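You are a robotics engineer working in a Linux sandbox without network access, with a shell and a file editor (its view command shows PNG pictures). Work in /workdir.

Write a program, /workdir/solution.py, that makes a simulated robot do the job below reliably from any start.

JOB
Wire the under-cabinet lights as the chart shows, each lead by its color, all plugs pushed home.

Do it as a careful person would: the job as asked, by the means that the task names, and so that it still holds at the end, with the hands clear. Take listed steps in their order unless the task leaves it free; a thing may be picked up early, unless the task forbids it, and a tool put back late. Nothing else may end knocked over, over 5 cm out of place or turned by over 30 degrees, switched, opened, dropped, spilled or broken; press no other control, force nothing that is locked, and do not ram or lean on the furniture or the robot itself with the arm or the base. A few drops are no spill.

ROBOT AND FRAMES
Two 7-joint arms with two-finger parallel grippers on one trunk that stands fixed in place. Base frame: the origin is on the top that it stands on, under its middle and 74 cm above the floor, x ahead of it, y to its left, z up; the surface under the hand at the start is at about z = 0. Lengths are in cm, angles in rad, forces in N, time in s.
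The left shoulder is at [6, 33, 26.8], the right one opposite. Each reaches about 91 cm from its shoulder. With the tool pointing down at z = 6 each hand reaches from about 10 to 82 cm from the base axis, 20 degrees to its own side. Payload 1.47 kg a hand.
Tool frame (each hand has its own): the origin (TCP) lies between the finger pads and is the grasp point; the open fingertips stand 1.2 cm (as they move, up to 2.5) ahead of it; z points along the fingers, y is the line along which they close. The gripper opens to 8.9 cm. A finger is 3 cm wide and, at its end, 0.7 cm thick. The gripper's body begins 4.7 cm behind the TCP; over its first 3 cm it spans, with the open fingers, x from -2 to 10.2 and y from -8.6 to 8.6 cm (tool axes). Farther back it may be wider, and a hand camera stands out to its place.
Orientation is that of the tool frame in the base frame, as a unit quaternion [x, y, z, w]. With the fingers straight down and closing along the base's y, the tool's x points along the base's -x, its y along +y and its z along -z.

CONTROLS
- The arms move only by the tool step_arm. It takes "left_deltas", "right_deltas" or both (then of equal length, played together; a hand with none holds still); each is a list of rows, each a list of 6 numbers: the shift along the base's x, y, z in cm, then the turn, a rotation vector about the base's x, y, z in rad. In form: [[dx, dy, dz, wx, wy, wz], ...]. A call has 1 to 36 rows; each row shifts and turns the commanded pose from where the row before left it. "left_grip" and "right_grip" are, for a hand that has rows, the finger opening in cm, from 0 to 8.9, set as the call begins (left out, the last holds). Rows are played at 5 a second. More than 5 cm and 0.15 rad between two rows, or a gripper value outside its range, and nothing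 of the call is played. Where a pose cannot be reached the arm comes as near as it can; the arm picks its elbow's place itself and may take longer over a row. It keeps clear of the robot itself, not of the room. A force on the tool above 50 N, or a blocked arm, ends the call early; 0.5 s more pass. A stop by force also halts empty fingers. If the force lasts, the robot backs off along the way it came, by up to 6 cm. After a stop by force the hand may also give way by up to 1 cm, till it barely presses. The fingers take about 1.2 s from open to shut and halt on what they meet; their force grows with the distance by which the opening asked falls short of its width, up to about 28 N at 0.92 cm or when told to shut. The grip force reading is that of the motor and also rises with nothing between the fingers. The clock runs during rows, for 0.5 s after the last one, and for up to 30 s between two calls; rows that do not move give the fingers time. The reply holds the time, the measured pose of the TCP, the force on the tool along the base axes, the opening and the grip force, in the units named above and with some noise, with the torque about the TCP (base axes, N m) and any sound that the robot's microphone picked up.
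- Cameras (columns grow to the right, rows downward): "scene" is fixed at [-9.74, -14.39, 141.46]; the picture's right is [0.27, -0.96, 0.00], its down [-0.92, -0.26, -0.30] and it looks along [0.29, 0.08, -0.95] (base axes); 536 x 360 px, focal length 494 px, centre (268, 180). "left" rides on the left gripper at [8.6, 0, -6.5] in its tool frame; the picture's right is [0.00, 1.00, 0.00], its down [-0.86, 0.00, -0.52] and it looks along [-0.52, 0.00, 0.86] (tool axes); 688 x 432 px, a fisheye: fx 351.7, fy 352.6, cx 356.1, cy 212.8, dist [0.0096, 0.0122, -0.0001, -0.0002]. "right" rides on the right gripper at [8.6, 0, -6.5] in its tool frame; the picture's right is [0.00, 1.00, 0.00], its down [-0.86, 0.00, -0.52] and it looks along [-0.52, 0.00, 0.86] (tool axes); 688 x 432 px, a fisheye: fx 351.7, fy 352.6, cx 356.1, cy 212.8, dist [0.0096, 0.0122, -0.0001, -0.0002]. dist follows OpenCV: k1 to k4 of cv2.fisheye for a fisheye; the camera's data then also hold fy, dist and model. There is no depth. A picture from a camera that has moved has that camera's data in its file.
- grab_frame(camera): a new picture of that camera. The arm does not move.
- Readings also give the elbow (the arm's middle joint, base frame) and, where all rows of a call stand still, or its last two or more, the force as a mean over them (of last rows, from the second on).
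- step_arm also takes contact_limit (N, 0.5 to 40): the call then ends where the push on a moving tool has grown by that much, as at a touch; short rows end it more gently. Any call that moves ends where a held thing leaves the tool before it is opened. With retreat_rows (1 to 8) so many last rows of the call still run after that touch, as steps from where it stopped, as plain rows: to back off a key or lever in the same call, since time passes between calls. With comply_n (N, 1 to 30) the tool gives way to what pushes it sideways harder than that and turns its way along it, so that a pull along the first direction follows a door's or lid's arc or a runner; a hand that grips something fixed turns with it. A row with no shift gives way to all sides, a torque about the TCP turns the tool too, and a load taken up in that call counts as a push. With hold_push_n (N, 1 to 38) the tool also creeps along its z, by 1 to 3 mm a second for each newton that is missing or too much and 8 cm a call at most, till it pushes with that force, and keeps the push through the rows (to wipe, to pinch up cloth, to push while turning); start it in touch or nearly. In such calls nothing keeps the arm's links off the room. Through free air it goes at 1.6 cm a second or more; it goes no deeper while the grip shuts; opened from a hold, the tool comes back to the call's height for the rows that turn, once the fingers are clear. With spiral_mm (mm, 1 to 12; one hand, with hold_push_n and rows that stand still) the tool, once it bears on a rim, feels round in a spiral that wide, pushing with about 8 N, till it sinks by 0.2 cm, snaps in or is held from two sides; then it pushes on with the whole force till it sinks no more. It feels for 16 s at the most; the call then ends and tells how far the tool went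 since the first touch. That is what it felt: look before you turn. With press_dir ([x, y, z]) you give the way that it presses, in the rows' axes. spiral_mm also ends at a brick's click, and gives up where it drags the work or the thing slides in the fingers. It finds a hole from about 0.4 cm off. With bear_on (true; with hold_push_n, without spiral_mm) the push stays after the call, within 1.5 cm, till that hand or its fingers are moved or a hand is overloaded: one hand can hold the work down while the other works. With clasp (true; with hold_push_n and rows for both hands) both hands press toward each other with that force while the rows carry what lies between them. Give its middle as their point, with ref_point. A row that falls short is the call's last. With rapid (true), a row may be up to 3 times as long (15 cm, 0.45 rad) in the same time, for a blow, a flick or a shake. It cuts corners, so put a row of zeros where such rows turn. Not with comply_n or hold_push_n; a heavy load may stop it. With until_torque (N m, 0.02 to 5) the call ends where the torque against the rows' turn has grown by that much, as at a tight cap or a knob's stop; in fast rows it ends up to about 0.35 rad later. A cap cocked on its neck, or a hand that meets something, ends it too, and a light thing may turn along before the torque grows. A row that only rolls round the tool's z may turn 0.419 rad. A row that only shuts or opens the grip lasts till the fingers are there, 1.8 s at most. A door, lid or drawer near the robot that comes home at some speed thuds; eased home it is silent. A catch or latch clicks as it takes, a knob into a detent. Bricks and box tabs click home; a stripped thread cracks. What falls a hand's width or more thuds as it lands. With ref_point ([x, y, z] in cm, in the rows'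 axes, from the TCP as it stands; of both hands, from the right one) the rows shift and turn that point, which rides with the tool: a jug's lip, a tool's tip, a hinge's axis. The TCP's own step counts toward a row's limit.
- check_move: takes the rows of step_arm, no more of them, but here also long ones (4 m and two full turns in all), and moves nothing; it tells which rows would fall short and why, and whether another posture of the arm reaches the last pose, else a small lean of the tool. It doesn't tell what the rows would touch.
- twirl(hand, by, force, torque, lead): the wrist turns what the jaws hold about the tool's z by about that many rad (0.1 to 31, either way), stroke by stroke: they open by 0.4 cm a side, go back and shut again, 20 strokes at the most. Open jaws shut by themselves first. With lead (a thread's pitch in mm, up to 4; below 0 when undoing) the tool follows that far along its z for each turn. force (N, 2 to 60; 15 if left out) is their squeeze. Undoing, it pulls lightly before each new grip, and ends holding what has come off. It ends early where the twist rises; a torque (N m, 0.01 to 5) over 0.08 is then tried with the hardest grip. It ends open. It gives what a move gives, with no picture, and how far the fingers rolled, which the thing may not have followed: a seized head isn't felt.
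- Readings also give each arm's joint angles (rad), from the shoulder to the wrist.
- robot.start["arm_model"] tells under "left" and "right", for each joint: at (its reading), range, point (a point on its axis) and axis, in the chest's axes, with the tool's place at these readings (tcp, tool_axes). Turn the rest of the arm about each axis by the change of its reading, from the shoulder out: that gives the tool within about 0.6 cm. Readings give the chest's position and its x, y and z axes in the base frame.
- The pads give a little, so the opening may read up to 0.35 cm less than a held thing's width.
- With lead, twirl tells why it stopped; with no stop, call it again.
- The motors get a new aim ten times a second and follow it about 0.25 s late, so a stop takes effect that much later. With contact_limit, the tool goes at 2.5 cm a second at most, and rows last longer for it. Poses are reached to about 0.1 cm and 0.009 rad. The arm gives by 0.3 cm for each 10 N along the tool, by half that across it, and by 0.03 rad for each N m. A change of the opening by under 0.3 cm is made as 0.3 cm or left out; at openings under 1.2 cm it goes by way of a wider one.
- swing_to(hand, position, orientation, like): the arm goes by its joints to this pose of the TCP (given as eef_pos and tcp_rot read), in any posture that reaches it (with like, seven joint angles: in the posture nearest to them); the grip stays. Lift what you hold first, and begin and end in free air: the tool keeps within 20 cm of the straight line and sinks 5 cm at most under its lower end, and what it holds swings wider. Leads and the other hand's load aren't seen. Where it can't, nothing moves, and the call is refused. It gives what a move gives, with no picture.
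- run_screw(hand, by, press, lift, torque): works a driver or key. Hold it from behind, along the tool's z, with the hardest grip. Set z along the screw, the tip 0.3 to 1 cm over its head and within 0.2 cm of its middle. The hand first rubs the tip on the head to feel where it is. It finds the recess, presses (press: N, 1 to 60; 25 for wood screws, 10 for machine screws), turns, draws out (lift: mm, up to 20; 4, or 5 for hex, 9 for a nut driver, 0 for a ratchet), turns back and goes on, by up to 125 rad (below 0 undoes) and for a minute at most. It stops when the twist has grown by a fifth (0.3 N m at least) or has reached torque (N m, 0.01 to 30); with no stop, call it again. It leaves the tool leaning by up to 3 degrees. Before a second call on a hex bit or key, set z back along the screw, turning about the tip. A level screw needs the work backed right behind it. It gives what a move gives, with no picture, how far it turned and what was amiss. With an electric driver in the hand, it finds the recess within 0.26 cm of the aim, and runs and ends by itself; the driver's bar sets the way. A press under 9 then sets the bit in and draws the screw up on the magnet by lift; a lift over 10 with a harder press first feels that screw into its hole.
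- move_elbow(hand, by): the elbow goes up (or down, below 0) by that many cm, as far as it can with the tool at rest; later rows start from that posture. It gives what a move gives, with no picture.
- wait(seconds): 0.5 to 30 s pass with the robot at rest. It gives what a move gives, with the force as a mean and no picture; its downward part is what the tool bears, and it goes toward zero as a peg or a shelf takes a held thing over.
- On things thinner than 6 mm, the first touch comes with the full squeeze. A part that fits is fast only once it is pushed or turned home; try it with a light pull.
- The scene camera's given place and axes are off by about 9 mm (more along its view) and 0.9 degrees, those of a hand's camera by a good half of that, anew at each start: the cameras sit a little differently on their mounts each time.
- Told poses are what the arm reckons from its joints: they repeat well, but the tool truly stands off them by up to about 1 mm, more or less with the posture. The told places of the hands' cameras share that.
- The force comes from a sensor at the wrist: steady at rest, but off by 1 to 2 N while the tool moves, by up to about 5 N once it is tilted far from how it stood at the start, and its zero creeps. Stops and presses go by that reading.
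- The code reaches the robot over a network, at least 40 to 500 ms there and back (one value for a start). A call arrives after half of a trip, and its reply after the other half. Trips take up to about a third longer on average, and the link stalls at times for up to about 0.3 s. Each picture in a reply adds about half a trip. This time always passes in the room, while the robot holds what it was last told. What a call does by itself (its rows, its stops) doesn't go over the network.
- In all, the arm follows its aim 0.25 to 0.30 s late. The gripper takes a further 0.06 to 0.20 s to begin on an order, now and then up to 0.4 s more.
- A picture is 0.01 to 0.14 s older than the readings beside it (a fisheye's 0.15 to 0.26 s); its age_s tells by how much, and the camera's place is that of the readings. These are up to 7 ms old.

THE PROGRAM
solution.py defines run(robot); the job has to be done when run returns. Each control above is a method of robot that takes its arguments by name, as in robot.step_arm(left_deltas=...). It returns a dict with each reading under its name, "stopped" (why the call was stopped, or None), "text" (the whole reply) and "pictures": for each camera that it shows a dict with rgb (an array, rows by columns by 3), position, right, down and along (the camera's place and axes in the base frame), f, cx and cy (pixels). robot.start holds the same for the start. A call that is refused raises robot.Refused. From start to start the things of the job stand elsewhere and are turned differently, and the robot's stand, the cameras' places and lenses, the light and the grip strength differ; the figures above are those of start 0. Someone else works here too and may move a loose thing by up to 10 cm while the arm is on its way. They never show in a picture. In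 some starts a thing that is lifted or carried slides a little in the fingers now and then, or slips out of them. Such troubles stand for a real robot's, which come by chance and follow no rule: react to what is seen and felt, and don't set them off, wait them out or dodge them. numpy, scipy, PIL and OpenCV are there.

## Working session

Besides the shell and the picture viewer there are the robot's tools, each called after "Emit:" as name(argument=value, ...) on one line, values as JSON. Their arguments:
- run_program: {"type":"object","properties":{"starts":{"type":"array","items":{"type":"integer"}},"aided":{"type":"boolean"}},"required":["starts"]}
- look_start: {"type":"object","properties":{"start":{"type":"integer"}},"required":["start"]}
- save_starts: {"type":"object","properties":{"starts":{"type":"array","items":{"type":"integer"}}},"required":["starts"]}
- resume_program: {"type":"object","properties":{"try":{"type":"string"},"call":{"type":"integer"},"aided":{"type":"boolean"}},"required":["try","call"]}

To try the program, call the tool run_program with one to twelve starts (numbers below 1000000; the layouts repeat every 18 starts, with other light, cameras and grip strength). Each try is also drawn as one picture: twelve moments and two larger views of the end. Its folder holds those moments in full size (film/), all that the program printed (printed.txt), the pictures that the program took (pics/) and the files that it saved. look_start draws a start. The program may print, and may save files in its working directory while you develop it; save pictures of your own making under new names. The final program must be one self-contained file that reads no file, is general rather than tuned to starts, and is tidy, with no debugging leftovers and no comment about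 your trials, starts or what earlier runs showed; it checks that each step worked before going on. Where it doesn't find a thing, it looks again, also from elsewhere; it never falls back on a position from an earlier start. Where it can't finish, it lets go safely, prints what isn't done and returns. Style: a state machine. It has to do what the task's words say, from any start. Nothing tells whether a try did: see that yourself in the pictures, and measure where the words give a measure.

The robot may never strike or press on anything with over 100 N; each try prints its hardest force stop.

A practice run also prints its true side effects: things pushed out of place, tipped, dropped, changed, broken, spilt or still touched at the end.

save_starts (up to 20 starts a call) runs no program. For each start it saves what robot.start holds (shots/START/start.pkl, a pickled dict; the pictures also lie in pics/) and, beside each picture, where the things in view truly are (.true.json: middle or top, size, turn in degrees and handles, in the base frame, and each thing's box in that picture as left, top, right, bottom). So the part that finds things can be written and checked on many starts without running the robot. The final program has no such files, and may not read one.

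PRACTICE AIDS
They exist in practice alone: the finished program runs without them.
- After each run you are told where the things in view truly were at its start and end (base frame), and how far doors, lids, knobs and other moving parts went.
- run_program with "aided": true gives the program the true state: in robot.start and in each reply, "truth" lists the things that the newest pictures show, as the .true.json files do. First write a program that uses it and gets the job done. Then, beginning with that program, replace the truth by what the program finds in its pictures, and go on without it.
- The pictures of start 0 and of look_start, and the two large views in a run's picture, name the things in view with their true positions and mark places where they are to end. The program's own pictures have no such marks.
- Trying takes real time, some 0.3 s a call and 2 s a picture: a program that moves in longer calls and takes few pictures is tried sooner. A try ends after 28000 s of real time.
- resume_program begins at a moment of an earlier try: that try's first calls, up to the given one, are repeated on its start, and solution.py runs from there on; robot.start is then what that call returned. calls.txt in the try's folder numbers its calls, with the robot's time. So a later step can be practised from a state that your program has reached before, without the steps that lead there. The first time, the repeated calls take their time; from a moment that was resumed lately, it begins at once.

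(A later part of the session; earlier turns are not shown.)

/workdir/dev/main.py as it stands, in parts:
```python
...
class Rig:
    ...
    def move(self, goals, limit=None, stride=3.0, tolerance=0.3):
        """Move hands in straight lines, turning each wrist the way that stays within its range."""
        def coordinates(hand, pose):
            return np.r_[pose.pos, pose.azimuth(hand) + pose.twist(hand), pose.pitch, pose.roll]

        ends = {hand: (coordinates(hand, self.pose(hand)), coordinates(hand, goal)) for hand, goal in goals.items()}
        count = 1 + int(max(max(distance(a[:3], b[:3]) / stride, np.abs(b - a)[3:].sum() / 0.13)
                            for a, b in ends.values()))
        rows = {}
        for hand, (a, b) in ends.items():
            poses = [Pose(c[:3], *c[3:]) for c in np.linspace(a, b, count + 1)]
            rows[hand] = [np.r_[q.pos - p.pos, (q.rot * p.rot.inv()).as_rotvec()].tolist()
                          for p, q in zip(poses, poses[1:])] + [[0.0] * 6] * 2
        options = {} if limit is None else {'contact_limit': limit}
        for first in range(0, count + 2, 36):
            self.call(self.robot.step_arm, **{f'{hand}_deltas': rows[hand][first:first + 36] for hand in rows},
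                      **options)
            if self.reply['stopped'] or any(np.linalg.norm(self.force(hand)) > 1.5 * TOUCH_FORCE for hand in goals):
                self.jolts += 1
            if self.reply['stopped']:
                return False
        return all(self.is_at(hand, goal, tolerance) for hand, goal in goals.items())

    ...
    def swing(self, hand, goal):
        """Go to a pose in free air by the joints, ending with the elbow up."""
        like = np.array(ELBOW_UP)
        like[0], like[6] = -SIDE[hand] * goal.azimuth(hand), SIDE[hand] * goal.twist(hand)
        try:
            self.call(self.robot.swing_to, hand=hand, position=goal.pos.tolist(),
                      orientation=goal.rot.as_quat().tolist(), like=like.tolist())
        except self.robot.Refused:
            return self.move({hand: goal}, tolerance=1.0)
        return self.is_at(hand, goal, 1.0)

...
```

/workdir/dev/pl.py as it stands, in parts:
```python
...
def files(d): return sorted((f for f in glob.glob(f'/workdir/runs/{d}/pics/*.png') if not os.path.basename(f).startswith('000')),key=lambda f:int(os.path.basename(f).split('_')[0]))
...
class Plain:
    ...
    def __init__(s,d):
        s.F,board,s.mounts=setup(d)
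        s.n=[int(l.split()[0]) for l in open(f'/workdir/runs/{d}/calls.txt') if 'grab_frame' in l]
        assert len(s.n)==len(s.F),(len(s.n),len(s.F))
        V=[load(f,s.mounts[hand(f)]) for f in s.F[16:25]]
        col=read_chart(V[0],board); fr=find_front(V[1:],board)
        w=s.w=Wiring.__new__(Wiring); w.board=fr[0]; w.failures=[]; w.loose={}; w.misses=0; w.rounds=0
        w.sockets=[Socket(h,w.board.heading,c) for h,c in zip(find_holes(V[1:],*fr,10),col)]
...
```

Emit:
run_program(starts=[412,413,414,415,416,417,419,425,426,431,433,444])

```text
start 412: the program ran to its end; ended at 952 s after 367 calls; force stops 0; side effects: none; picture: runs/032_start412/film.png
truly, at the start (base frame, cm): yellow lead middle [12.0, 14.3, 0.3]; yellow plug middle [22.8, 19.1, 0.6], turned -81.0 degrees; yellow plug middle [23.8, 13.2, 0.7], turned -81.0 degrees; black lead middle [26.2, 13.3, 0.3]; black plug middle [37.2, 17.4, 0.6], turned -84.0 degrees; black plug middle [37.8, 11.5, 0.6], turned -84.0 degrees; red lead middle [23.7, -0.7, 0.3]; red plug middle [35.4, -2.5, 0.6], turned -113.0 degrees; red plug middle [33.0, -8.0, 0.6], turned -113.0 degrees; blue lead middle [23.1, -18.0, 0.3]; blue plug middle [34.3, -21.8, 0.6], turned -123.0 degrees; blue plug middle [31.0, -26.8, 0.6], turned -123.0 degrees; green lead middle [17.3, -42.7, 0.3]; green plug middle [26.6, -35.5, 0.6], turned -67.0 degrees; green plug middle [28.9, -41.0, 0.6], turned -67.0 degrees; wiring chart middle [71.8, -6.7, 13.3], turned -90.0 degrees
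truly, at the end (base frame, cm): yellow lead middle [31.5, 12.3, 2.0]; yellow plug middle [41.1, 24.5, 3.2], turned -90.0 degrees; yellow plug middle [41.1, 0.1, 3.2], turned -90.0 degrees; black lead middle [30.0, 9.1, 1.5]; black plug middle [41.1, 14.5, 3.2], turned -90.0 degrees; black plug middle [41.1, 4.3, 3.2], turned -90.0 degrees; red lead middle [29.9, -13.3, 1.5]; red plug middle [41.1, -8.3, 3.2], turned -90.0 degrees; red plug middle [41.1, -18.0, 3.2], turned -90.0 degrees; blue lead middle [31.2, -15.5, 1.9]; blue plug middle [41.1, -4.1, 3.2], turned -91.0 degrees; blue plug middle [41.1, -26.9, 3.2], turned -90.0 degrees; green lead middle [29.9, -35.9, 1.7]; green plug middle [41.1, -31.1, 3.3], turned -90.0 degrees; green plug middle [41.1, -40.5, 3.2], turned -91.0 degrees; bumper holder middle [17.0, 77.2, 0.8], turned 0.0 degrees
All 10 plugs are home.

start 413: the program ran to its end; ended at 823 s after 374 calls; force stops 0; side effects: none; picture: runs/032_start413/film.png
truly, at the start (base frame, cm): yellow lead middle [26.1, 33.5, 0.3]; yellow plug middle [37.6, 36.3, 0.6], turned -91.0 degrees; yellow plug middle [37.5, 30.3, 0.6], turned -91.0 degrees; black lead middle [25.6, 13.0, 0.3]; black plug middle [36.8, 16.6, 0.6], turned -87.0 degrees; black plug middle [37.1, 10.6, 0.6], turned -87.0 degrees; red lead middle [25.3, 0.5, 0.5]; red plug middle [35.3, 6.7, 0.6], turned -73.0 degrees; red plug middle [37.0, 1.3, 0.7], turned -73.0 degrees; blue lead middle [25.9, -1.9, 0.4]; blue plug middle [37.1, -5.0, 0.6], turned -117.0 degrees; blue plug middle [34.4, -10.3, 0.6], turned -122.0 degrees; green lead middle [26.9, -35.9, 0.3]; green plug middle [37.6, -31.1, 0.6], turned -81.0 degrees; green plug middle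 [38.6, -37.0, 0.6], turned -81.0 degrees; wiring chart middle [70.9, 2.0, 13.3], turned -90.0 degrees
truly, at the end (base frame, cm): yellow lead middle [31.5, 22.3, 2.0]; yellow plug middle [41.1, 34.5, 3.2], turned -90.0 degrees; yellow plug middle [41.1, 10.1, 3.2], turned -90.0 degrees; black lead middle [30.0, 19.6, 1.5]; black plug middle [41.1, 24.5, 3.2], turned -90.0 degrees; black plug middle [41.1, 14.3, 3.2], turned -90.0 degrees; red lead middle [29.9, -3.1, 1.5]; red plug middle [41.1, 1.7, 3.2], turned -89.0 degrees; red plug middle [41.1, -8.0, 3.2], turned -90.0 degrees; blue lead middle [33.5, -6.2, 2.7]; blue plug middle [41.1, 5.9, 3.2], turned 90.0 degrees; blue plug middle [41.1, -16.9, 3.2], turned -90.0 degrees; green lead middle [29.9, -25.9, 1.6]; green plug middle [41.1, -21.1, 3.2], turned -90.0 degrees; green plug middle [41.1, -30.5, 3.2], turned -90.0 degrees; bumper holder middle [17.0, 87.2, 0.8], turned 0.0 degrees
All 10 plugs are home.

start 414: the program ran to its end; ended at 798 s after 354 calls; force stops 0; side effects: none; picture: runs/032_start414/film.png
truly, at the start (base frame, cm): yellow lead middle [18.8, 20.0, 0.3]; yellow plug middle [30.6, 20.7, 0.6], turned -101.0 degrees; yellow plug middle [29.4, 14.8, 0.6], turned -101.0 degrees; black lead middle [14.0, -2.3, 0.3]; black plug middle [25.7, -0.5, 0.6], turned -96.0 degrees; black plug middle [25.1, -6.4, 0.6], turned -96.0 degrees; red lead middle [23.0, -10.3, 0.3]; red plug middle [34.7, -9.1, 0.6], turned -99.0 degrees; red plug middle [33.8, -15.0, 0.6], turned -99.0 degrees; blue lead middle [19.9, -21.6, 0.3]; blue plug middle [31.7, -20.3, 0.6], turned -98.0 degrees; blue plug middle [30.8, -26.2, 0.6], turned -98.0 degrees; green lead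 middle [26.6, -37.7, 0.3]; green plug middle [37.6, -33.5, 0.6], turned -84.0 degrees; green plug middle [38.3, -39.5, 0.6], turned -84.0 degrees; wiring chart middle [71.8, -9.5, 13.3], turned -90.0 degrees
truly, at the end (base frame, cm): yellow lead middle [31.6, 12.3, 1.6]; yellow plug middle [41.1, 24.5, 3.2], turned -90.0 degrees; yellow plug middle [41.1, 0.1, 3.2], turned -90.0 degrees; black lead middle [30.0, 9.6, 1.6]; black plug middle [41.1, 14.5, 3.2], turned -90.0 degrees; black plug middle [41.1, 4.3, 3.2], turned -90.0 degrees; red lead middle [29.9, -12.7, 1.6]; red plug middle [41.1, -8.3, 3.2], turned -90.0 degrees; red plug middle [41.1, -18.0, 3.3], turned -90.0 degrees; blue lead middle [31.2, -15.5, 1.9]; blue plug middle [41.1, -4.1, 3.2], turned -90.0 degrees; blue plug middle [41.1, -26.9, 3.2], turned -91.0 degrees; green lead middle [29.9, -35.8, 1.5]; green plug middle [41.1, -31.1, 3.2], turned -90.0 degrees; green plug middle [41.1, -40.5, 3.2], turned -91.0 degrees; bumper holder middle [17.0, 77.2, 0.8], turned 0.0 degrees
All 10 plugs are home.

start 415: the program ran to its end; ended at 884 s after 375 calls; force stops 0; side effects: none; picture: runs/032_start415/film.png
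truly, at the start (base frame, cm): yellow lead middle [26.1, 24.9, 0.3]; yellow plug middle [36.2, 30.9, 0.6], turned -74.0 degrees; yellow plug middle [37.9, 25.2, 0.6], turned -74.0 degrees; black lead middle [18.4, 15.4, 0.3]; black plug middle [30.1, 17.0, 0.6], turned -97.0 degrees; black plug middle [29.3, 11.1, 0.6], turned -97.0 degrees; red lead middle [23.6, -2.7, 0.4]; red plug middle [32.0, 5.3, 0.6], turned -64.0 degrees; red plug middle [35.3, 0.2, 0.7], turned -62.0 degrees; blue lead middle [25.6, -3.9, 0.4]; blue plug middle [37.3, -5.0, 0.6], turned -109.0 degrees; blue plug middle [35.3, -10.6, 0.6], turned -110.0 degrees; green lead middle [20.7, -14.9, 0.3]; green plug middle [31.6, -18.9, 0.6], turned -119.0 degrees; green plug middle [28.5, -23.9, 0.6], turned -127.0 degrees; wiring chart middle [71.6, 3.7, 13.3], turned -90.0 degrees
truly, at the end (base frame, cm): yellow lead middle [31.5, 22.4, 1.9]; yellow plug middle [41.1, 34.5, 3.2], turned -90.0 degrees; yellow plug middle [41.1, 10.1, 3.2], turned -90.0 degrees; black lead middle [30.0, 19.0, 1.5]; black plug middle [41.1, 24.5, 3.2], turned -90.0 degrees; black plug middle [41.1, 14.3, 3.2], turned -90.0 degrees; red lead middle [30.9, -3.7, 1.8]; red plug middle [41.1, -8.0, 3.2], turned -90.0 degrees; red plug middle [41.1, 1.7, 3.3], turned -90.0 degrees; blue lead middle [31.3, -5.6, 1.5]; blue plug middle [41.1, 5.9, 3.2], turned -90.0 degrees; blue plug middle [41.1, -16.9, 3.2], turned -90.0 degrees; green lead middle [29.9, -25.6, 1.5]; green plug middle [41.1, -21.1, 3.2], turned -90.0 degrees; green plug middle [41.1, -30.5, 3.2], turned -90.0 degrees; bumper holder middle [17.0, 87.2, 0.8], turned 0.0 degrees
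All 10 plugs are home.

start 416: the program ran to its end; ended at 1004 s after 415 calls; force stops 0; side effects: none; picture: runs/032_start416/film.png
truly, at the start (base frame, cm): yellow lead middle [18.3, 20.0, 0.4]; yellow plug middle [30.0, 20.4, 0.6], turned -102.0 degrees; yellow plug middle [28.8, 14.6, 0.6], turned -102.0 degrees; black lead middle [26.1, 16.0, 0.3]; black plug middle [37.8, 16.6, 0.6], turned -102.0 degrees; black plug middle [36.6, 10.8, 0.6], turned -102.0 degrees; red lead middle [20.8, -5.4, 0.3]; red plug middle [31.0, 0.5, 0.6], turned -74.0 degrees; red plug middle [32.6, -5.3, 0.6], turned -74.0 degrees; blue lead middle [26.0, -23.5, 0.3]; blue plug middle [36.7, -18.5, 0.6], turned -80.0 degrees; blue plug middle [37.7, -24.4, 0.6], turned -80.0 degrees; green lead middle [23.8, -41.9, 0.3]; green plug middle [35.2, -38.9, 0.6], turned -90.0 degrees; green plug middle [35.1, -44.9, 0.6], turned -90.0 degrees; wiring chart middle [71.6, -10.4, 13.3], turned -89.0 degrees
truly, at the end (base frame, cm): yellow lead middle [31.5, 12.3, 1.9]; yellow plug middle [41.1, 24.5, 3.2], turned -90.0 degrees; yellow plug middle [41.1, 0.1, 3.2], turned -90.0 degrees; black lead middle [30.0, 9.3, 1.5]; black plug middle [41.1, 14.5, 3.2], turned -90.0 degrees; black plug middle [41.1, 4.3, 3.2], turned -90.0 degrees; red lead middle [29.9, -12.8, 1.6]; red plug middle [41.1, -8.3, 3.2], turned -90.0 degrees; red plug middle [41.1, -18.0, 3.3], turned -90.0 degrees; blue lead middle [31.2, -15.4, 1.9]; blue plug middle [41.1, -4.1, 3.2], turned -90.0 degrees; blue plug middle [41.1, -26.9, 3.2], turned -90.0 degrees; green lead middle [29.9, -35.6, 1.6]; green plug middle [41.1, -31.1, 3.2], turned -90.0 degrees; green plug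 middle [41.1, -40.5, 3.2], turned -90.0 degrees; bumper holder middle [17.0, 77.2, 0.8], turned 0.0 degrees
All 10 plugs are home.

start 417: the program ran to its end; ended at 775 s after 347 calls; force stops 0; side effects: none; picture: runs/032_start417/film.png
truly, at the start (base frame, cm): yellow lead middle [24.3, 28.2, 0.3]; yellow plug middle [34.1, 34.9, 0.6], turned -70.0 degrees; yellow plug middle [36.1, 29.2, 0.6], turned -70.0 degrees; black lead middle [15.6, 9.7, 0.3]; black plug middle [26.5, 15.6, 0.6], turned -70.0 degrees; black plug middle [26.6, 10.0, 0.6], turned -70.0 degrees; red lead middle [20.5, 2.6, 0.4]; red plug middle [32.5, 2.9, 0.6], turned -97.0 degrees; red plug middle [30.7, -2.7, 0.6], turned -105.0 degrees; blue lead middle [24.5, -8.0, 0.3]; blue plug middle [36.2, -8.5, 0.6], turned -108.0 degrees; blue plug middle [34.4, -14.3, 0.6], turned -108.0 degrees; green lead middle [25.9, -25.4, 0.3]; green plug middle [36.9, -21.4, 0.6], turned -85.0 degrees; green plug middle [37.5, -27.4, 0.6], turned -85.0 degrees; wiring chart middle [70.9, 2.0, 13.3], turned -90.0 degrees
truly, at the end (base frame, cm): yellow lead middle [31.5, 22.3, 1.7]; yellow plug middle [41.1, 34.5, 3.2], turned -90.0 degrees; yellow plug middle [41.1, 10.1, 3.2], turned -90.0 degrees; black lead middle [31.1, 15.7, 1.6]; black plug middle [41.1, 24.5, 3.2], turned -90.0 degrees; black plug middle [41.1, 14.3, 3.2], turned -90.0 degrees; red lead middle [32.1, 1.9, 1.7]; red plug middle [41.1, 1.7, 3.2], turned -90.0 degrees; red plug middle [41.1, -8.0, 3.2], turned -90.0 degrees; blue lead middle [31.2, -5.6, 1.7]; blue plug middle [41.1, 5.9, 3.2], turned -90.0 degrees; blue plug middle [41.1, -16.9, 3.2], turned -90.0 degrees; green lead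 middle [29.9, -25.6, 1.6]; green plug middle [41.1, -21.1, 3.2], turned -90.0 degrees; green plug middle [41.1, -30.5, 3.2], turned -91.0 degrees; bumper holder middle [17.0, 87.2, 0.8], turned 0.0 degrees
All 10 plugs are home.

start 419: the program ran to its end; ended at 858 s after 350 calls; force stops 0; side effects: none; picture: runs/032_start419/film.png
truly, at the start (base frame, cm): yellow lead middle [23.4, 47.4, 0.3]; yellow plug middle [35.2, 47.4, 0.6], turned -105.0 degrees; yellow plug middle [33.6, 41.6, 0.6], turned -105.0 degrees; black lead middle [15.1, 19.5, 0.3]; black plug middle [26.3, 22.9, 0.6], turned -88.0 degrees; black plug middle [26.5, 16.9, 0.6], turned -88.0 degrees; red lead middle [23.8, 3.4, 0.4]; red plug middle [31.3, 12.3, 0.6], turned -55.0 degrees; red plug middle [35.0, 7.5, 0.6], turned -54.0 degrees; blue lead middle [22.9, 1.0, 0.5]; blue plug middle [35.1, 3.3, 0.7], turned -91.0 degrees; blue plug middle [33.4, -2.8, 0.6], turned -91.0 degrees; green lead middle [16.1, -12.1, 0.3]; green plug middle [27.8, -10.4, 0.6], turned -97.0 degrees; green plug middle [27.1, -16.4, 0.6], turned -97.0 degrees; wiring chart middle [70.9, 12.0, 13.3], turned -90.0 degrees
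truly, at the end (base frame, cm): yellow lead middle [31.5, 32.3, 2.0]; yellow plug middle [41.1, 44.5, 3.3], turned -90.0 degrees; yellow plug middle [41.1, 20.1, 3.2], turned -90.0 degrees; black lead middle [30.0, 29.4, 1.4]; black plug middle [41.1, 34.5, 3.2], turned -90.0 degrees; black plug middle [41.1, 24.3, 3.2], turned -90.0 degrees; red lead middle [29.9, 7.3, 1.5]; red plug middle [41.1, 11.7, 3.2], turned -90.0 degrees; red plug middle [41.1, 2.0, 3.2], turned -90.0 degrees; blue lead middle [31.2, 4.5, 1.7]; blue plug middle [41.1, 15.9, 3.2], turned -90.0 degrees; blue plug middle [41.1, -6.9, 3.2], turned -91.0 degrees; green lead middle [29.9, -16.0, 1.6]; green plug middle [41.1, -11.1, 3.2], turned -90.0 degrees; green plug middle [41.1, -20.5, 3.2], turned -90.0 degrees
All 10 plugs are home.

start 425: the program ran to its end; ended at 816 s after 346 calls; force stops 0; side effects: none; picture: runs/032_start425/film.png
truly, at the start (base frame, cm): yellow lead middle [23.7, 31.9, 0.3]; yellow plug middle [35.3, 29.7, 0.6], turned -115.0 degrees; yellow plug middle [32.7, 24.3, 0.6], turned -115.0 degrees; black lead middle [24.4, 17.9, 0.3]; black plug middle [36.1, 18.7, 0.6], turned -101.0 degrees; black plug middle [35.0, 12.8, 0.6], turned -101.0 degrees; red lead middle [22.0, -2.9, 0.3]; red plug middle [29.4, 6.3, 0.6], turned -53.0 degrees; red plug middle [32.9, 1.5, 0.6], turned -53.0 degrees; blue lead middle [20.2, -13.4, 0.3]; blue plug middle [33.4, -13.3, 0.6], turned -96.0 degrees; blue plug middle [29.1, -16.8, 0.6], turned -84.0 degrees; green lead middle [22.5, -23.2, 0.3]; green plug middle [33.2, -26.8, 0.6], turned -123.0 degrees; green plug middle [30.8, -32.2, 0.6], turned -127.0 degrees; wiring chart middle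 [70.9, 2.0, 13.3], turned -90.0 degrees
truly, at the end (base frame, cm): yellow lead middle [31.5, 22.3, 2.0]; yellow plug middle [41.1, 34.5, 3.2], turned -89.0 degrees; yellow plug middle [41.1, 10.1, 3.2], turned -90.0 degrees; black lead middle [30.0, 18.9, 1.5]; black plug middle [41.1, 24.5, 3.2], turned -89.0 degrees; black plug middle [41.1, 14.3, 3.2], turned -90.0 degrees; red lead middle [29.9, -3.1, 1.5]; red plug middle [41.1, 1.7, 3.2], turned -90.0 degrees; red plug middle [41.1, -8.0, 3.2], turned -90.0 degrees; blue lead middle [31.2, -5.5, 2.0]; blue plug middle [41.1, 5.9, 3.2], turned -90.0 degrees; blue plug middle [41.1, -16.9, 3.2], turned -90.0 degrees; green lead middle [29.9, -25.6, 1.6]; green plug middle [41.1, -21.1, 3.2], turned -90.0 degrees; green plug middle [41.1, -30.5, 3.2], turned -90.0 degrees; bumper holder middle [17.0, 87.2, 0.8], turned 0.0 degrees
All 10 plugs are home.

start 426: the program ran to its end; ended at 845 s after 347 calls; force stops 0; side effects: none; picture: runs/032_start426/film.png
truly, at the start (base frame, cm): yellow lead middle [23.8, 35.8, 0.3]; yellow plug middle [35.0, 32.4, 0.6], turned -122.0 degrees; yellow plug middle [31.9, 27.3, 0.6], turned -122.0 degrees; black lead middle [20.2, 7.3, 0.6]; black plug middle [28.4, 16.0, 0.6], turned -57.0 degrees; black plug middle [31.4, 10.6, 0.7], turned -59.0 degrees; red lead middle [26.3, 5.9, 0.4]; red plug middle [37.8, 3.6, 0.6], turned -115.0 degrees; red plug middle [35.3, -1.8, 0.6], turned -116.0 degrees; blue lead middle [18.7, -6.7, 0.3]; blue plug middle [30.5, -6.0, 0.6], turned -101.0 degrees; blue plug middle [29.3, -11.9, 0.6], turned -101.0 degrees; green lead middle [25.7, -25.0, 0.3]; green plug middle [37.2, -22.7, 0.6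], turned -94.0 degrees; green plug middle [36.9, -28.7, 0.6], turned -94.0 degrees; wiring chart middle [70.9, 2.0, 13.3], turned -90.0 degrees
truly, at the end (base frame, cm): yellow lead middle [31.5, 22.3, 1.7]; yellow plug middle [41.1, 34.5, 3.2], turned -90.0 degrees; yellow plug middle [41.1, 10.1, 3.2], turned -90.0 degrees; black lead middle [32.7, 14.0, 1.8]; black plug middle [41.1, 24.5, 3.2], turned -89.0 degrees; black plug middle [41.1, 14.3, 3.2], turned -90.0 degrees; red lead middle [30.9, 0.2, 1.5]; red plug middle [41.1, 1.7, 3.2], turned -90.0 degrees; red plug middle [41.1, -8.0, 3.2], turned -90.0 degrees; blue lead middle [31.2, -5.5, 1.6]; blue plug middle [41.1, 5.9, 3.2], turned -90.0 degrees; blue plug middle [41.1, -16.9, 3.2], turned -90.0 degrees; green lead middle [29.9, -25.7, 1.5]; green plug middle [41.1, -21.1, 3.2], turned -90.0 degrees; green plug middle [41.1, -30.5, 3.2], turned -89.0 degrees; bumper holder middle [17.0, 87.2, 0.8], turned 0.0 degrees
All 10 plugs are home.

start 431: the program ran to its end; ended at 922 s after 406 calls; force stops 0; side effects: none; picture: runs/032_start431/film.png
truly, at the start (base frame, cm): yellow lead middle [26.1, 33.5, 0.3]; yellow plug middle [37.6, 36.3, 0.6], turned -91.0 degrees; yellow plug middle [37.5, 30.3, 0.6], turned -91.0 degrees; black lead middle [25.6, 13.0, 0.3]; black plug middle [36.8, 16.6, 0.6], turned -87.0 degrees; black plug middle [37.1, 10.6, 0.6], turned -87.0 degrees; red lead middle [25.3, 0.5, 0.5]; red plug middle [35.3, 6.7, 0.6], turned -73.0 degrees; red plug middle [37.0, 1.3, 0.7], turned -73.0 degrees; blue lead middle [25.9, -1.9, 0.4]; blue plug middle [37.1, -5.0, 0.6], turned -117.0 degrees; blue plug middle [34.4, -10.3, 0.6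], turned -122.0 degrees; green lead middle [26.9, -35.9, 0.3]; green plug middle [37.6, -31.1, 0.6], turned -81.0 degrees; green plug middle [38.6, -37.0, 0.6], turned -81.0 degrees; wiring chart middle [70.9, 2.0, 13.3], turned -90.0 degrees
truly, at the end (base frame, cm): yellow lead middle [31.4, 22.2, 2.0]; yellow plug middle [41.1, 34.4, 3.2], turned -88.0 degrees; yellow plug middle [41.1, 10.1, 3.2], turned -90.0 degrees; black lead middle [30.0, 19.5, 1.5]; black plug middle [41.1, 24.5, 3.2], turned -89.0 degrees; black plug middle [41.1, 14.3, 3.2], turned -90.0 degrees; red lead middle [29.9, -3.3, 1.6]; red plug middle [41.1, 1.7, 3.2], turned -90.0 degrees; red plug middle [41.1, -8.0, 3.2], turned -90.0 degrees; blue lead middle [32.5, -6.0, 2.4]; blue plug middle [41.1, 5.9, 3.3], turned -90.0 degrees; blue plug middle [41.1, -16.9, 3.2], turned -90.0 degrees; green lead middle [29.9, -25.6, 1.6]; green plug middle [41.1, -21.1, 3.2], turned -90.0 degrees; green plug middle [41.1, -30.5, 3.2], turned -90.0 degrees; bumper holder middle [17.0, 87.2, 0.8], turned 0.0 degrees
All 10 plugs are home.

start 433: the program ran to its end; ended at 858 s after 378 calls; force stops 0; side effects: none; picture: runs/032_start433/film.png
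truly, at the start (base frame, cm): yellow lead middle [26.1, 24.9, 0.3]; yellow plug middle [36.2, 30.9, 0.6], turned -74.0 degrees; yellow plug middle [37.9, 25.2, 0.6], turned -74.0 degrees; black lead middle [18.4, 15.4, 0.3]; black plug middle [30.1, 17.0, 0.6], turned -97.0 degrees; black plug middle [29.3, 11.1, 0.6], turned -97.0 degrees; red lead middle [23.6, -2.7, 0.4]; red plug middle [32.0, 5.3, 0.6], turned -64.0 degrees; red plug middle [35.3, 0.2, 0.7], turned -62.0 degrees; blue lead middle [25.6, -3.9, 0.4]; blue plug middle [37.3, -5.0, 0.6], turned -109.0 degrees; blue plug middle [35.3, -10.6, 0.6], turned -110.0 degrees; green lead middle [20.7, -14.9, 0.3]; green plug middle [31.6, -18.9, 0.6], turned -119.0 degrees; green plug middle [28.5, -23.9, 0.6], turned -127.0 degrees; wiring chart middle [71.6, 3.7, 13.3], turned -90.0 degrees
truly, at the end (base frame, cm): yellow lead middle [31.5, 22.4, 1.9]; yellow plug middle [41.1, 34.5, 3.2], turned -90.0 degrees; yellow plug middle [41.1, 10.1, 3.2], turned -90.0 degrees; black lead middle [30.0, 19.0, 1.5]; black plug middle [41.1, 24.5, 3.2], turned -90.0 degrees; black plug middle [41.1, 14.3, 3.2], turned -91.0 degrees; red lead middle [30.9, -3.7, 1.8]; red plug middle [41.1, -8.0, 3.3], turned -90.0 degrees; red plug middle [41.1, 1.7, 3.2], turned -90.0 degrees; blue lead middle [31.3, -5.6, 1.5]; blue plug middle [41.1, 5.9, 3.2], turned -90.0 degrees; blue plug middle [41.1, -16.9, 3.2], turned -90.0 degrees; green lead middle [29.9, -25.5, 1.6]; green plug middle [41.1, -21.1, 3.2], turned -91.0 degrees; green plug middle [41.1, -30.5, 3.2], turned -91.0 degrees; bumper holder middle [17.0, 87.2, 0.8], turned 0.0 degrees
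All 10 plugs are home.

start 444: the program ran to its end; ended at 983 s after 378 calls; force stops 0; side effects: none; picture: runs/032_start444/film.png
truly, at the start (base frame, cm): yellow lead middle [23.8, 35.8, 0.3]; yellow plug middle [35.0, 32.4, 0.6], turned -122.0 degrees; yellow plug middle [31.9, 27.3, 0.6], turned -122.0 degrees; black lead middle [20.2, 7.3, 0.6]; black plug middle [28.4, 15.9, 0.6], turned -57.0 degrees; black plug middle [31.4, 10.6, 0.7], turned -59.0 degrees; red lead middle [26.3, 5.9, 0.4]; red plug middle [37.8, 3.6, 0.6], turned -115.0 degrees; red plug middle [35.3, -1.8, 0.6], turned -116.0 degrees; blue lead middle [18.7, -6.7, 0.3]; blue plug middle [30.5, -6.0, 0.6], turned -101.0 degrees; blue plug middle [29.3, -11.9, 0.6], turned -101.0 degrees; green lead middle [25.7, -25.0, 0.3]; green plug middle [37.2, -22.7, 0.6], turned -94.0 degrees; green plug middle [36.9, -28.7, 0.6], turned -94.0 degrees; wiring chart middle [70.9, 2.0, 13.3], turned -90.0 degrees
truly, at the end (base frame, cm): yellow lead middle [31.5, 22.3, 1.9]; yellow plug middle [41.1, 34.4, 3.2], turned -88.0 degrees; yellow plug middle [41.1, 10.1, 3.2], turned -90.0 degrees; black lead middle [30.2, 17.9, 1.5]; black plug middle [41.1, 24.5, 3.2], turned -90.0 degrees; black plug middle [41.1, 14.3, 3.2], turned -90.0 degrees; red lead middle [29.9, -3.8, 1.6]; red plug middle [41.1, 1.7, 3.3], turned -90.0 degrees; red plug middle [41.1, -8.0, 3.2], turned -90.0 degrees; blue lead middle [31.2, -5.5, 1.8]; blue plug middle [41.1, 5.9, 3.2], turned -90.0 degrees; blue plug middle [41.1, -16.9, 3.2], turned -90.0 degrees; green lead middle [29.9, -25.7, 1.6]; green plug middle [41.1, -21.1, 3.2], turned -90.0 degrees; green plug middle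 [41.1, -30.5, 3.2], turned -90.0 degrees; bumper holder middle [17.0, 87.2, 0.8], turned 0.0 degrees
All 10 plugs are home.
```

```bash
cd /workdir; cat dev/pl.py; ls runs/032_start413/pics | tail -12; sed -n 1,400p runs/032_start413/calls.txt | awk '{print $4}' | tr '\n' ' ' | sed 's/step_arm/s/g; s/grab_frame/G/g; s/swing_to/W/g; s/ //g'
```

```text
"""views from a run without log.pkl"""
import sys,glob,os,json; sys.path.insert(0,'/workdir/dev')
from rp import *
def load(f,mount=None,gap=8.87):
    j=json.load(open(f[:-4]+'.json')); j['rgb']=cv2.imread(f)[:,:,::-1]
    A=np.array([j['right'],j['down'],j['along']],float).T
    t=CAMERA_TILT; M=np.array([[0,1,0],[-np.cos(t),0,-np.sin(t)],[-np.sin(t),0,np.cos(t)]]).T
    R=Rotation.from_matrix(A@M.T); pos=np.array(j['position'])-R.apply(CAMERA_MOUNT)
    tool=Pose(pos,*(R*FINGERS_DOWN.inv()).as_euler('ZYX'))
    v=View(j,tool,gap,mount); v.f=f; return v
def files(d): return sorted((f for f in glob.glob(f'/workdir/runs/{d}/pics/*.png') if not os.path.basename(f).startswith('000')),key=lambda f:int(os.path.basename(f).split('_')[0]))
def hand(f): return 'left' if 'left' in os.path.basename(f) else 'right'
def setup(d):
    F=files(d); board=find_board([load(f) for f in F[:2]]); mounts={}
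    for k,(h,side) in enumerate(SIDE.items()):
        mounts[h]=calibrate([load(f) for f in F[2+7*k:9+7*k]],board.point(0.0,side*18,3.0))
    return F,board,mounts
class Plain:
    "a run without log: frames by call number, and a Wiring object after locate_sockets"
    def __init__(s,d):
        s.F,board,s.mounts=setup(d)
        s.n=[int(l.split()[0]) for l in open(f'/workdir/runs/{d}/calls.txt') if 'grab_frame' in l]
        assert len(s.n)==len(s.F),(len(s.n),len(s.F))
        V=[load(f,s.mounts[hand(f)]) for f in s.F[16:25]]
        col=read_chart(V[0],board); fr=find_front(V[1:],board)
        w=s.w=Wiring.__new__(Wiring); w.board=fr[0]; w.failures=[]; w.loose={}; w.misses=0; w.rounds=0
        w.sockets=[Socket(h,w.board.heading,c) for h,c in zip(find_holes(V[1:],*fr,10),col)]
    def view(s,n,gap=4.5):
        f=s.F[s.n.index(n)]; v=load(f,s.mounts[hand(f)],gap); v.hand=hand(f); return v
306_left.json
306_left.png
315_left.json
315_left.png
325_left.json
325_left.png
326_right.json
326_right.png
423_left.json
423_left.png
424_right.json
424_right.png
ssWWsGGsGsGsGsGsGsGsGsGsGsGsGsGsGsGsGsGsGsGsGsGsGsGsGsGGsGsssssssGssssssssGGsGssssssGssssssssGGsGssssssGssssssssGGsGssssssGsssssssssGGsGssssssGssssssssGGsGssssssGssssssssGGsGsssssssGssssssssGGsGssssssGssssssssGGsGssssssGssssssssGGsGGsGGsGGsGGssssssssssssssssGGsGsssssssGssssssssGGsssssssssssssssssssssssssssssssssssssssssssssssssssssssssssssssssssssssssssssssssssssssssssGGs
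```

```bash
cd /workdir && cat > dev/ends.py <<'EOF'
import sys; sys.path.insert(0,'/workdir/dev')
from pl import *
import re
ds=sorted(d for d in os.listdir('/workdir/runs') if d[:3] in ('031','032'))
for d in ds:
    seq=''.join({'step_arm':'s','grab_frame':'G','swing_to':'W'}[l.split()[3]] for l in open(f'/workdir/runs/{d}/calls.txt') if l[0].isdigit())
    body=seq[53:]
    parts=re.split('GG',body)
    print(d[-3:],' '.join('.'.join(str(len(x)) for x in p.split('G')) for p in parts))
F=files('032_start413')
a,b=[cv2.imread(f) for f in F[-2:]]
cv2.imwrite('/tmp/m.png',np.vstack([cv2.resize(x[20:300,60:660],None,fx=2.2,fy=2.2,interpolation=cv2.INTER_CUBIC) for x in (a,b)]))
EOF
python dev/ends.py
```

```text
400 1 1.6.9 1.7.8 1.7.8 1.6.8 1.6.8 1.6.8 1.7.8 1.9 1.6.8 1.6.8 1.14 1.6.8 91 1
401 1 1.7.8 1.6.8 1.7.9 1.6.8 1.6.9 1.6.8 1.7.8 1.6.8 1.6.8 1.7.9 92 1
402 1 1.7.8 1.6.9 1.6.8 1.7.8 1.6.8 1.6.8 1.7.9 1.7.8 1.6.9 1.8 1.6.8 92 1
403 1 1.6.8 1.6.8 1.6.9 1.6.8 1.6.8 1.7.8 1.6.8 1.7.9 1.6.8 1.6.8 93 1
404 1 1.7.8 1.6.8 1.6.8 1.7.9 1.6.8 1.7.8 1.6.8 1.7.8 1.6.8 1.13 1.6.9 93 1
405 1 1.6.8 1.6.8 1.7.8 1.7.9 1.6.8 1.6.8 1.6.9 1.6.9 1.7.8 1.6.8 93 1
406 1 1.6.8 1.6.9 1.6.9 1.7.8 1.6.9 1.7.8 1.6.9 1.7.8 1.13 1.6.9 1.6.8 92 1
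407 1 1.6.8 1.6.8 1.6.9 1.6.9 1.6.8 1.7.8 1.6.8 1.6.8 1.6.8 1.6.9 93 1
408 1 1.6.9 1.7.8 1.6.8 1.6.9 1.6.8 1.6.8 1.6.8 1.7.8 1.6.8 1.13 1.7.8 91 1
409 1 1.6.9 1.6.9 1.6.9 1.6.9 1.6.9 1.6.8 1.6.8 1.6.8 1.7.8 1.1 1 1 11 1 1 1 14 1.8 1.6.8 97 1
410 1 1.7.9 1.6.9 1.6.8 1.6.8 1.6.8 1.6.8 1.6.8 1.7.9 1.6.8 1.6.9 97 1
411 1 1.6.8 1.6.9 1.7.8 1.7.9 1.6.8 1.6.8 1.6.8 1.6.9 1.1 1 1 15 1.6.8 1.7.8 93 1
412 1 1.6.8 1.6.9 1.6.8 1.6.9 1.7.9 1.6.8 1.7.8 1.6.8 1.6.9 1.13 1.7.9 93 1
413 1 1.7.8 1.6.8 1.6.8 1.6.9 1.6.8 1.6.8 1.7.8 1.6.8 1.6.8 1 1 1 1 16 1.7.8 91 1
414 1 1.7.8 1.7.9 1.6.9 1.6.8 1.6.8 1.6.9 1.7.9 1.7.8 1.7.9 1.6.8 95 1
415 1 1.6.8 1.7.9 1.6.8 1.6.8 1.6.8 1.6.9 1.6.8 1.6.8 1 1 1 1 15 1.6.8 1.7.8 93 1
416 1 1.7.9 1.6.8 1.7.9 1.6.8 1.6.9 1.6.8 1.6.8 1.6.8 1.6.8 1 1 1 1 11 1 1 1 15 1.13 1.6.8 93 1
417 1 1.7.8 1.6.9 1.6.8 1.7.8 1.6.8 1.6.8 1.6.8 1.6.8 1.7.8 1.7.8 93 1
419 1 1.7.8 1.6.8 1.7.9 1.6.9 1.7.9 1.6.9 1.6.8 1.7.8 1.6.8 1.6.8 93 1
425 1 1.6.8 1.6.8 1.6.8 1.7.8 1.7.8 1.7.8 1.6.8 1.7.8 1.7.8 1.6.8 92 1
426 1 1.7.8 1.6.8 1.6.8 1.6.8 1.6.9 1.6.8 1.6.8 1.6.9 1.7.9 1.6.8 93 1
431 1 1.7.9 1.6.8 1.6.8 1.6.8 1.6.8 1.6.8 1.7.9 1.6.9 1.7.8 1 1 1 1 15 1 1 1 1 15 1.7.8 92 1
433 1 1.6.9 1.7.8 1.6.9 1.6.8 1.7.8 1.6.8 1.7.8 1.6.8 1 1 1 1 14 1.7.8 1.6.9 94 1
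444 1 1.7.9 1.6.8 1.6.8 1.7.9 1.6.8 1.7.8 1.6.8 1.6.8 1.7.8 1 1 1 1 15 1.6.9 93 1
```

View /tmp/m.png

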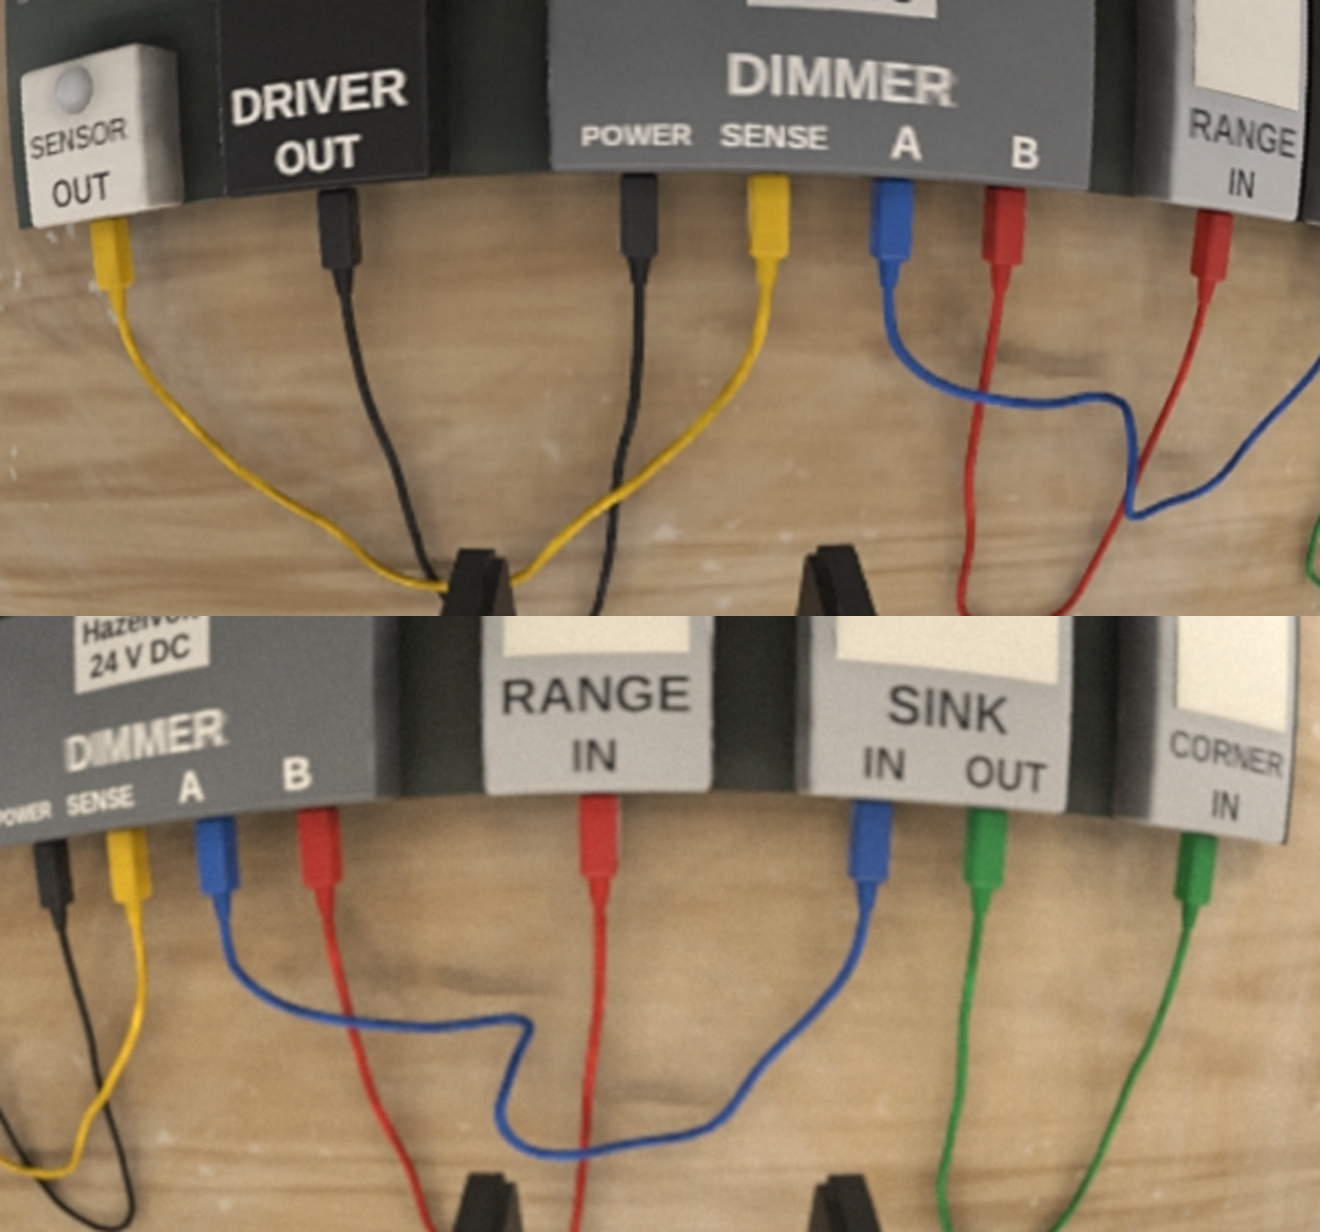

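```bash
cd /workdir && cat > dev/short.py <<'EOF'
import sys; sys.path.insert(0,'/workdir/dev')
from pl import *
rows=[]
for d in ('031_start400','031_start402','031_start409','032_start416'):
    L=[l.split() for l in open(f'/workdir/runs/{d}/calls.txt') if l[0].isdigit()]
    g=[i for i,l in enumerate(L) if l[3]=='grab_frame']; F=files(d)
    for k in range(27,len(g)-2):
        n=g[k+1]-g[k]-1
        single=g[k]-g[k-1]==2; after_pair=g[k]-g[k-1]==1
        if (single and n in (8,9,10,11,12) and g[k+2]-g[k+1]==1) or (after_pair and n in (10,11,12)):
            print(d,L[g[k]][0],n,[round(float(L[i][1])-float(L[i-1][1]),1) for i in range(g[k]+1,g[k+1])])
            ims=[cv2.imread(F[j]) for j in (k,k+1,k+2)]
            im=np.hstack([cv2.resize(x,(516,324)) for x in ims]); cv2.putText(im,f'{d} {L[g[k]][0]}',(4,16),0,.55,(255,255,255),2); rows.append(im)
cv2.imwrite('/tmp/m.png',np.vstack(rows))
L=[l.split() for l in open('/workdir/runs/031_start401/calls.txt') if l[0].isdigit()]
print('plain grasp:',[(L[i][3][0],round(float(L[i][1])-float(L[i-1][1]),1)) for i in range(57,76)])
EOF
python dev/short.py
```

```text
031_start400 195 9 [2.6, 3.1, 1.3, 2.8, 2.2, 2.2, 2.1, 3.3, 3.2]
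031_start402 236 8 [2.3, 3.0, 3.0, 2.1, 2.0, 2.1, 3.3, 3.7]
031_start409 244 11 [6.9, 2.5, 4.7, 1.5, 3.3, 2.3, 2.4, 2.3, 2.5, 3.5, 3.4]
031_start409 284 8 [2.9, 3.3, 3.1, 2.4, 2.2, 2.3, 3.4, 3.3]
032_start416 244 11 [7.1, 2.4, 4.7, 1.4, 3.2, 2.2, 2.2, 2.2, 2.3, 3.5, 4.8]
plain grasp: [('g', 0.0), ('s', 2.8), ('s', 2.8), ('s', 1.2), ('s', 3.0), ('s', 2.1), ('s', 3.1), ('s', 3.3), ('g', 0.1), ('s', 2.3), ('s', 1.8), ('s', 5.3), ('s', 1.8), ('s', 2.0), ('s', 2.1), ('s', 2.3), ('s', 3.0), ('g', 0.0), ('g', 0.1)]
```

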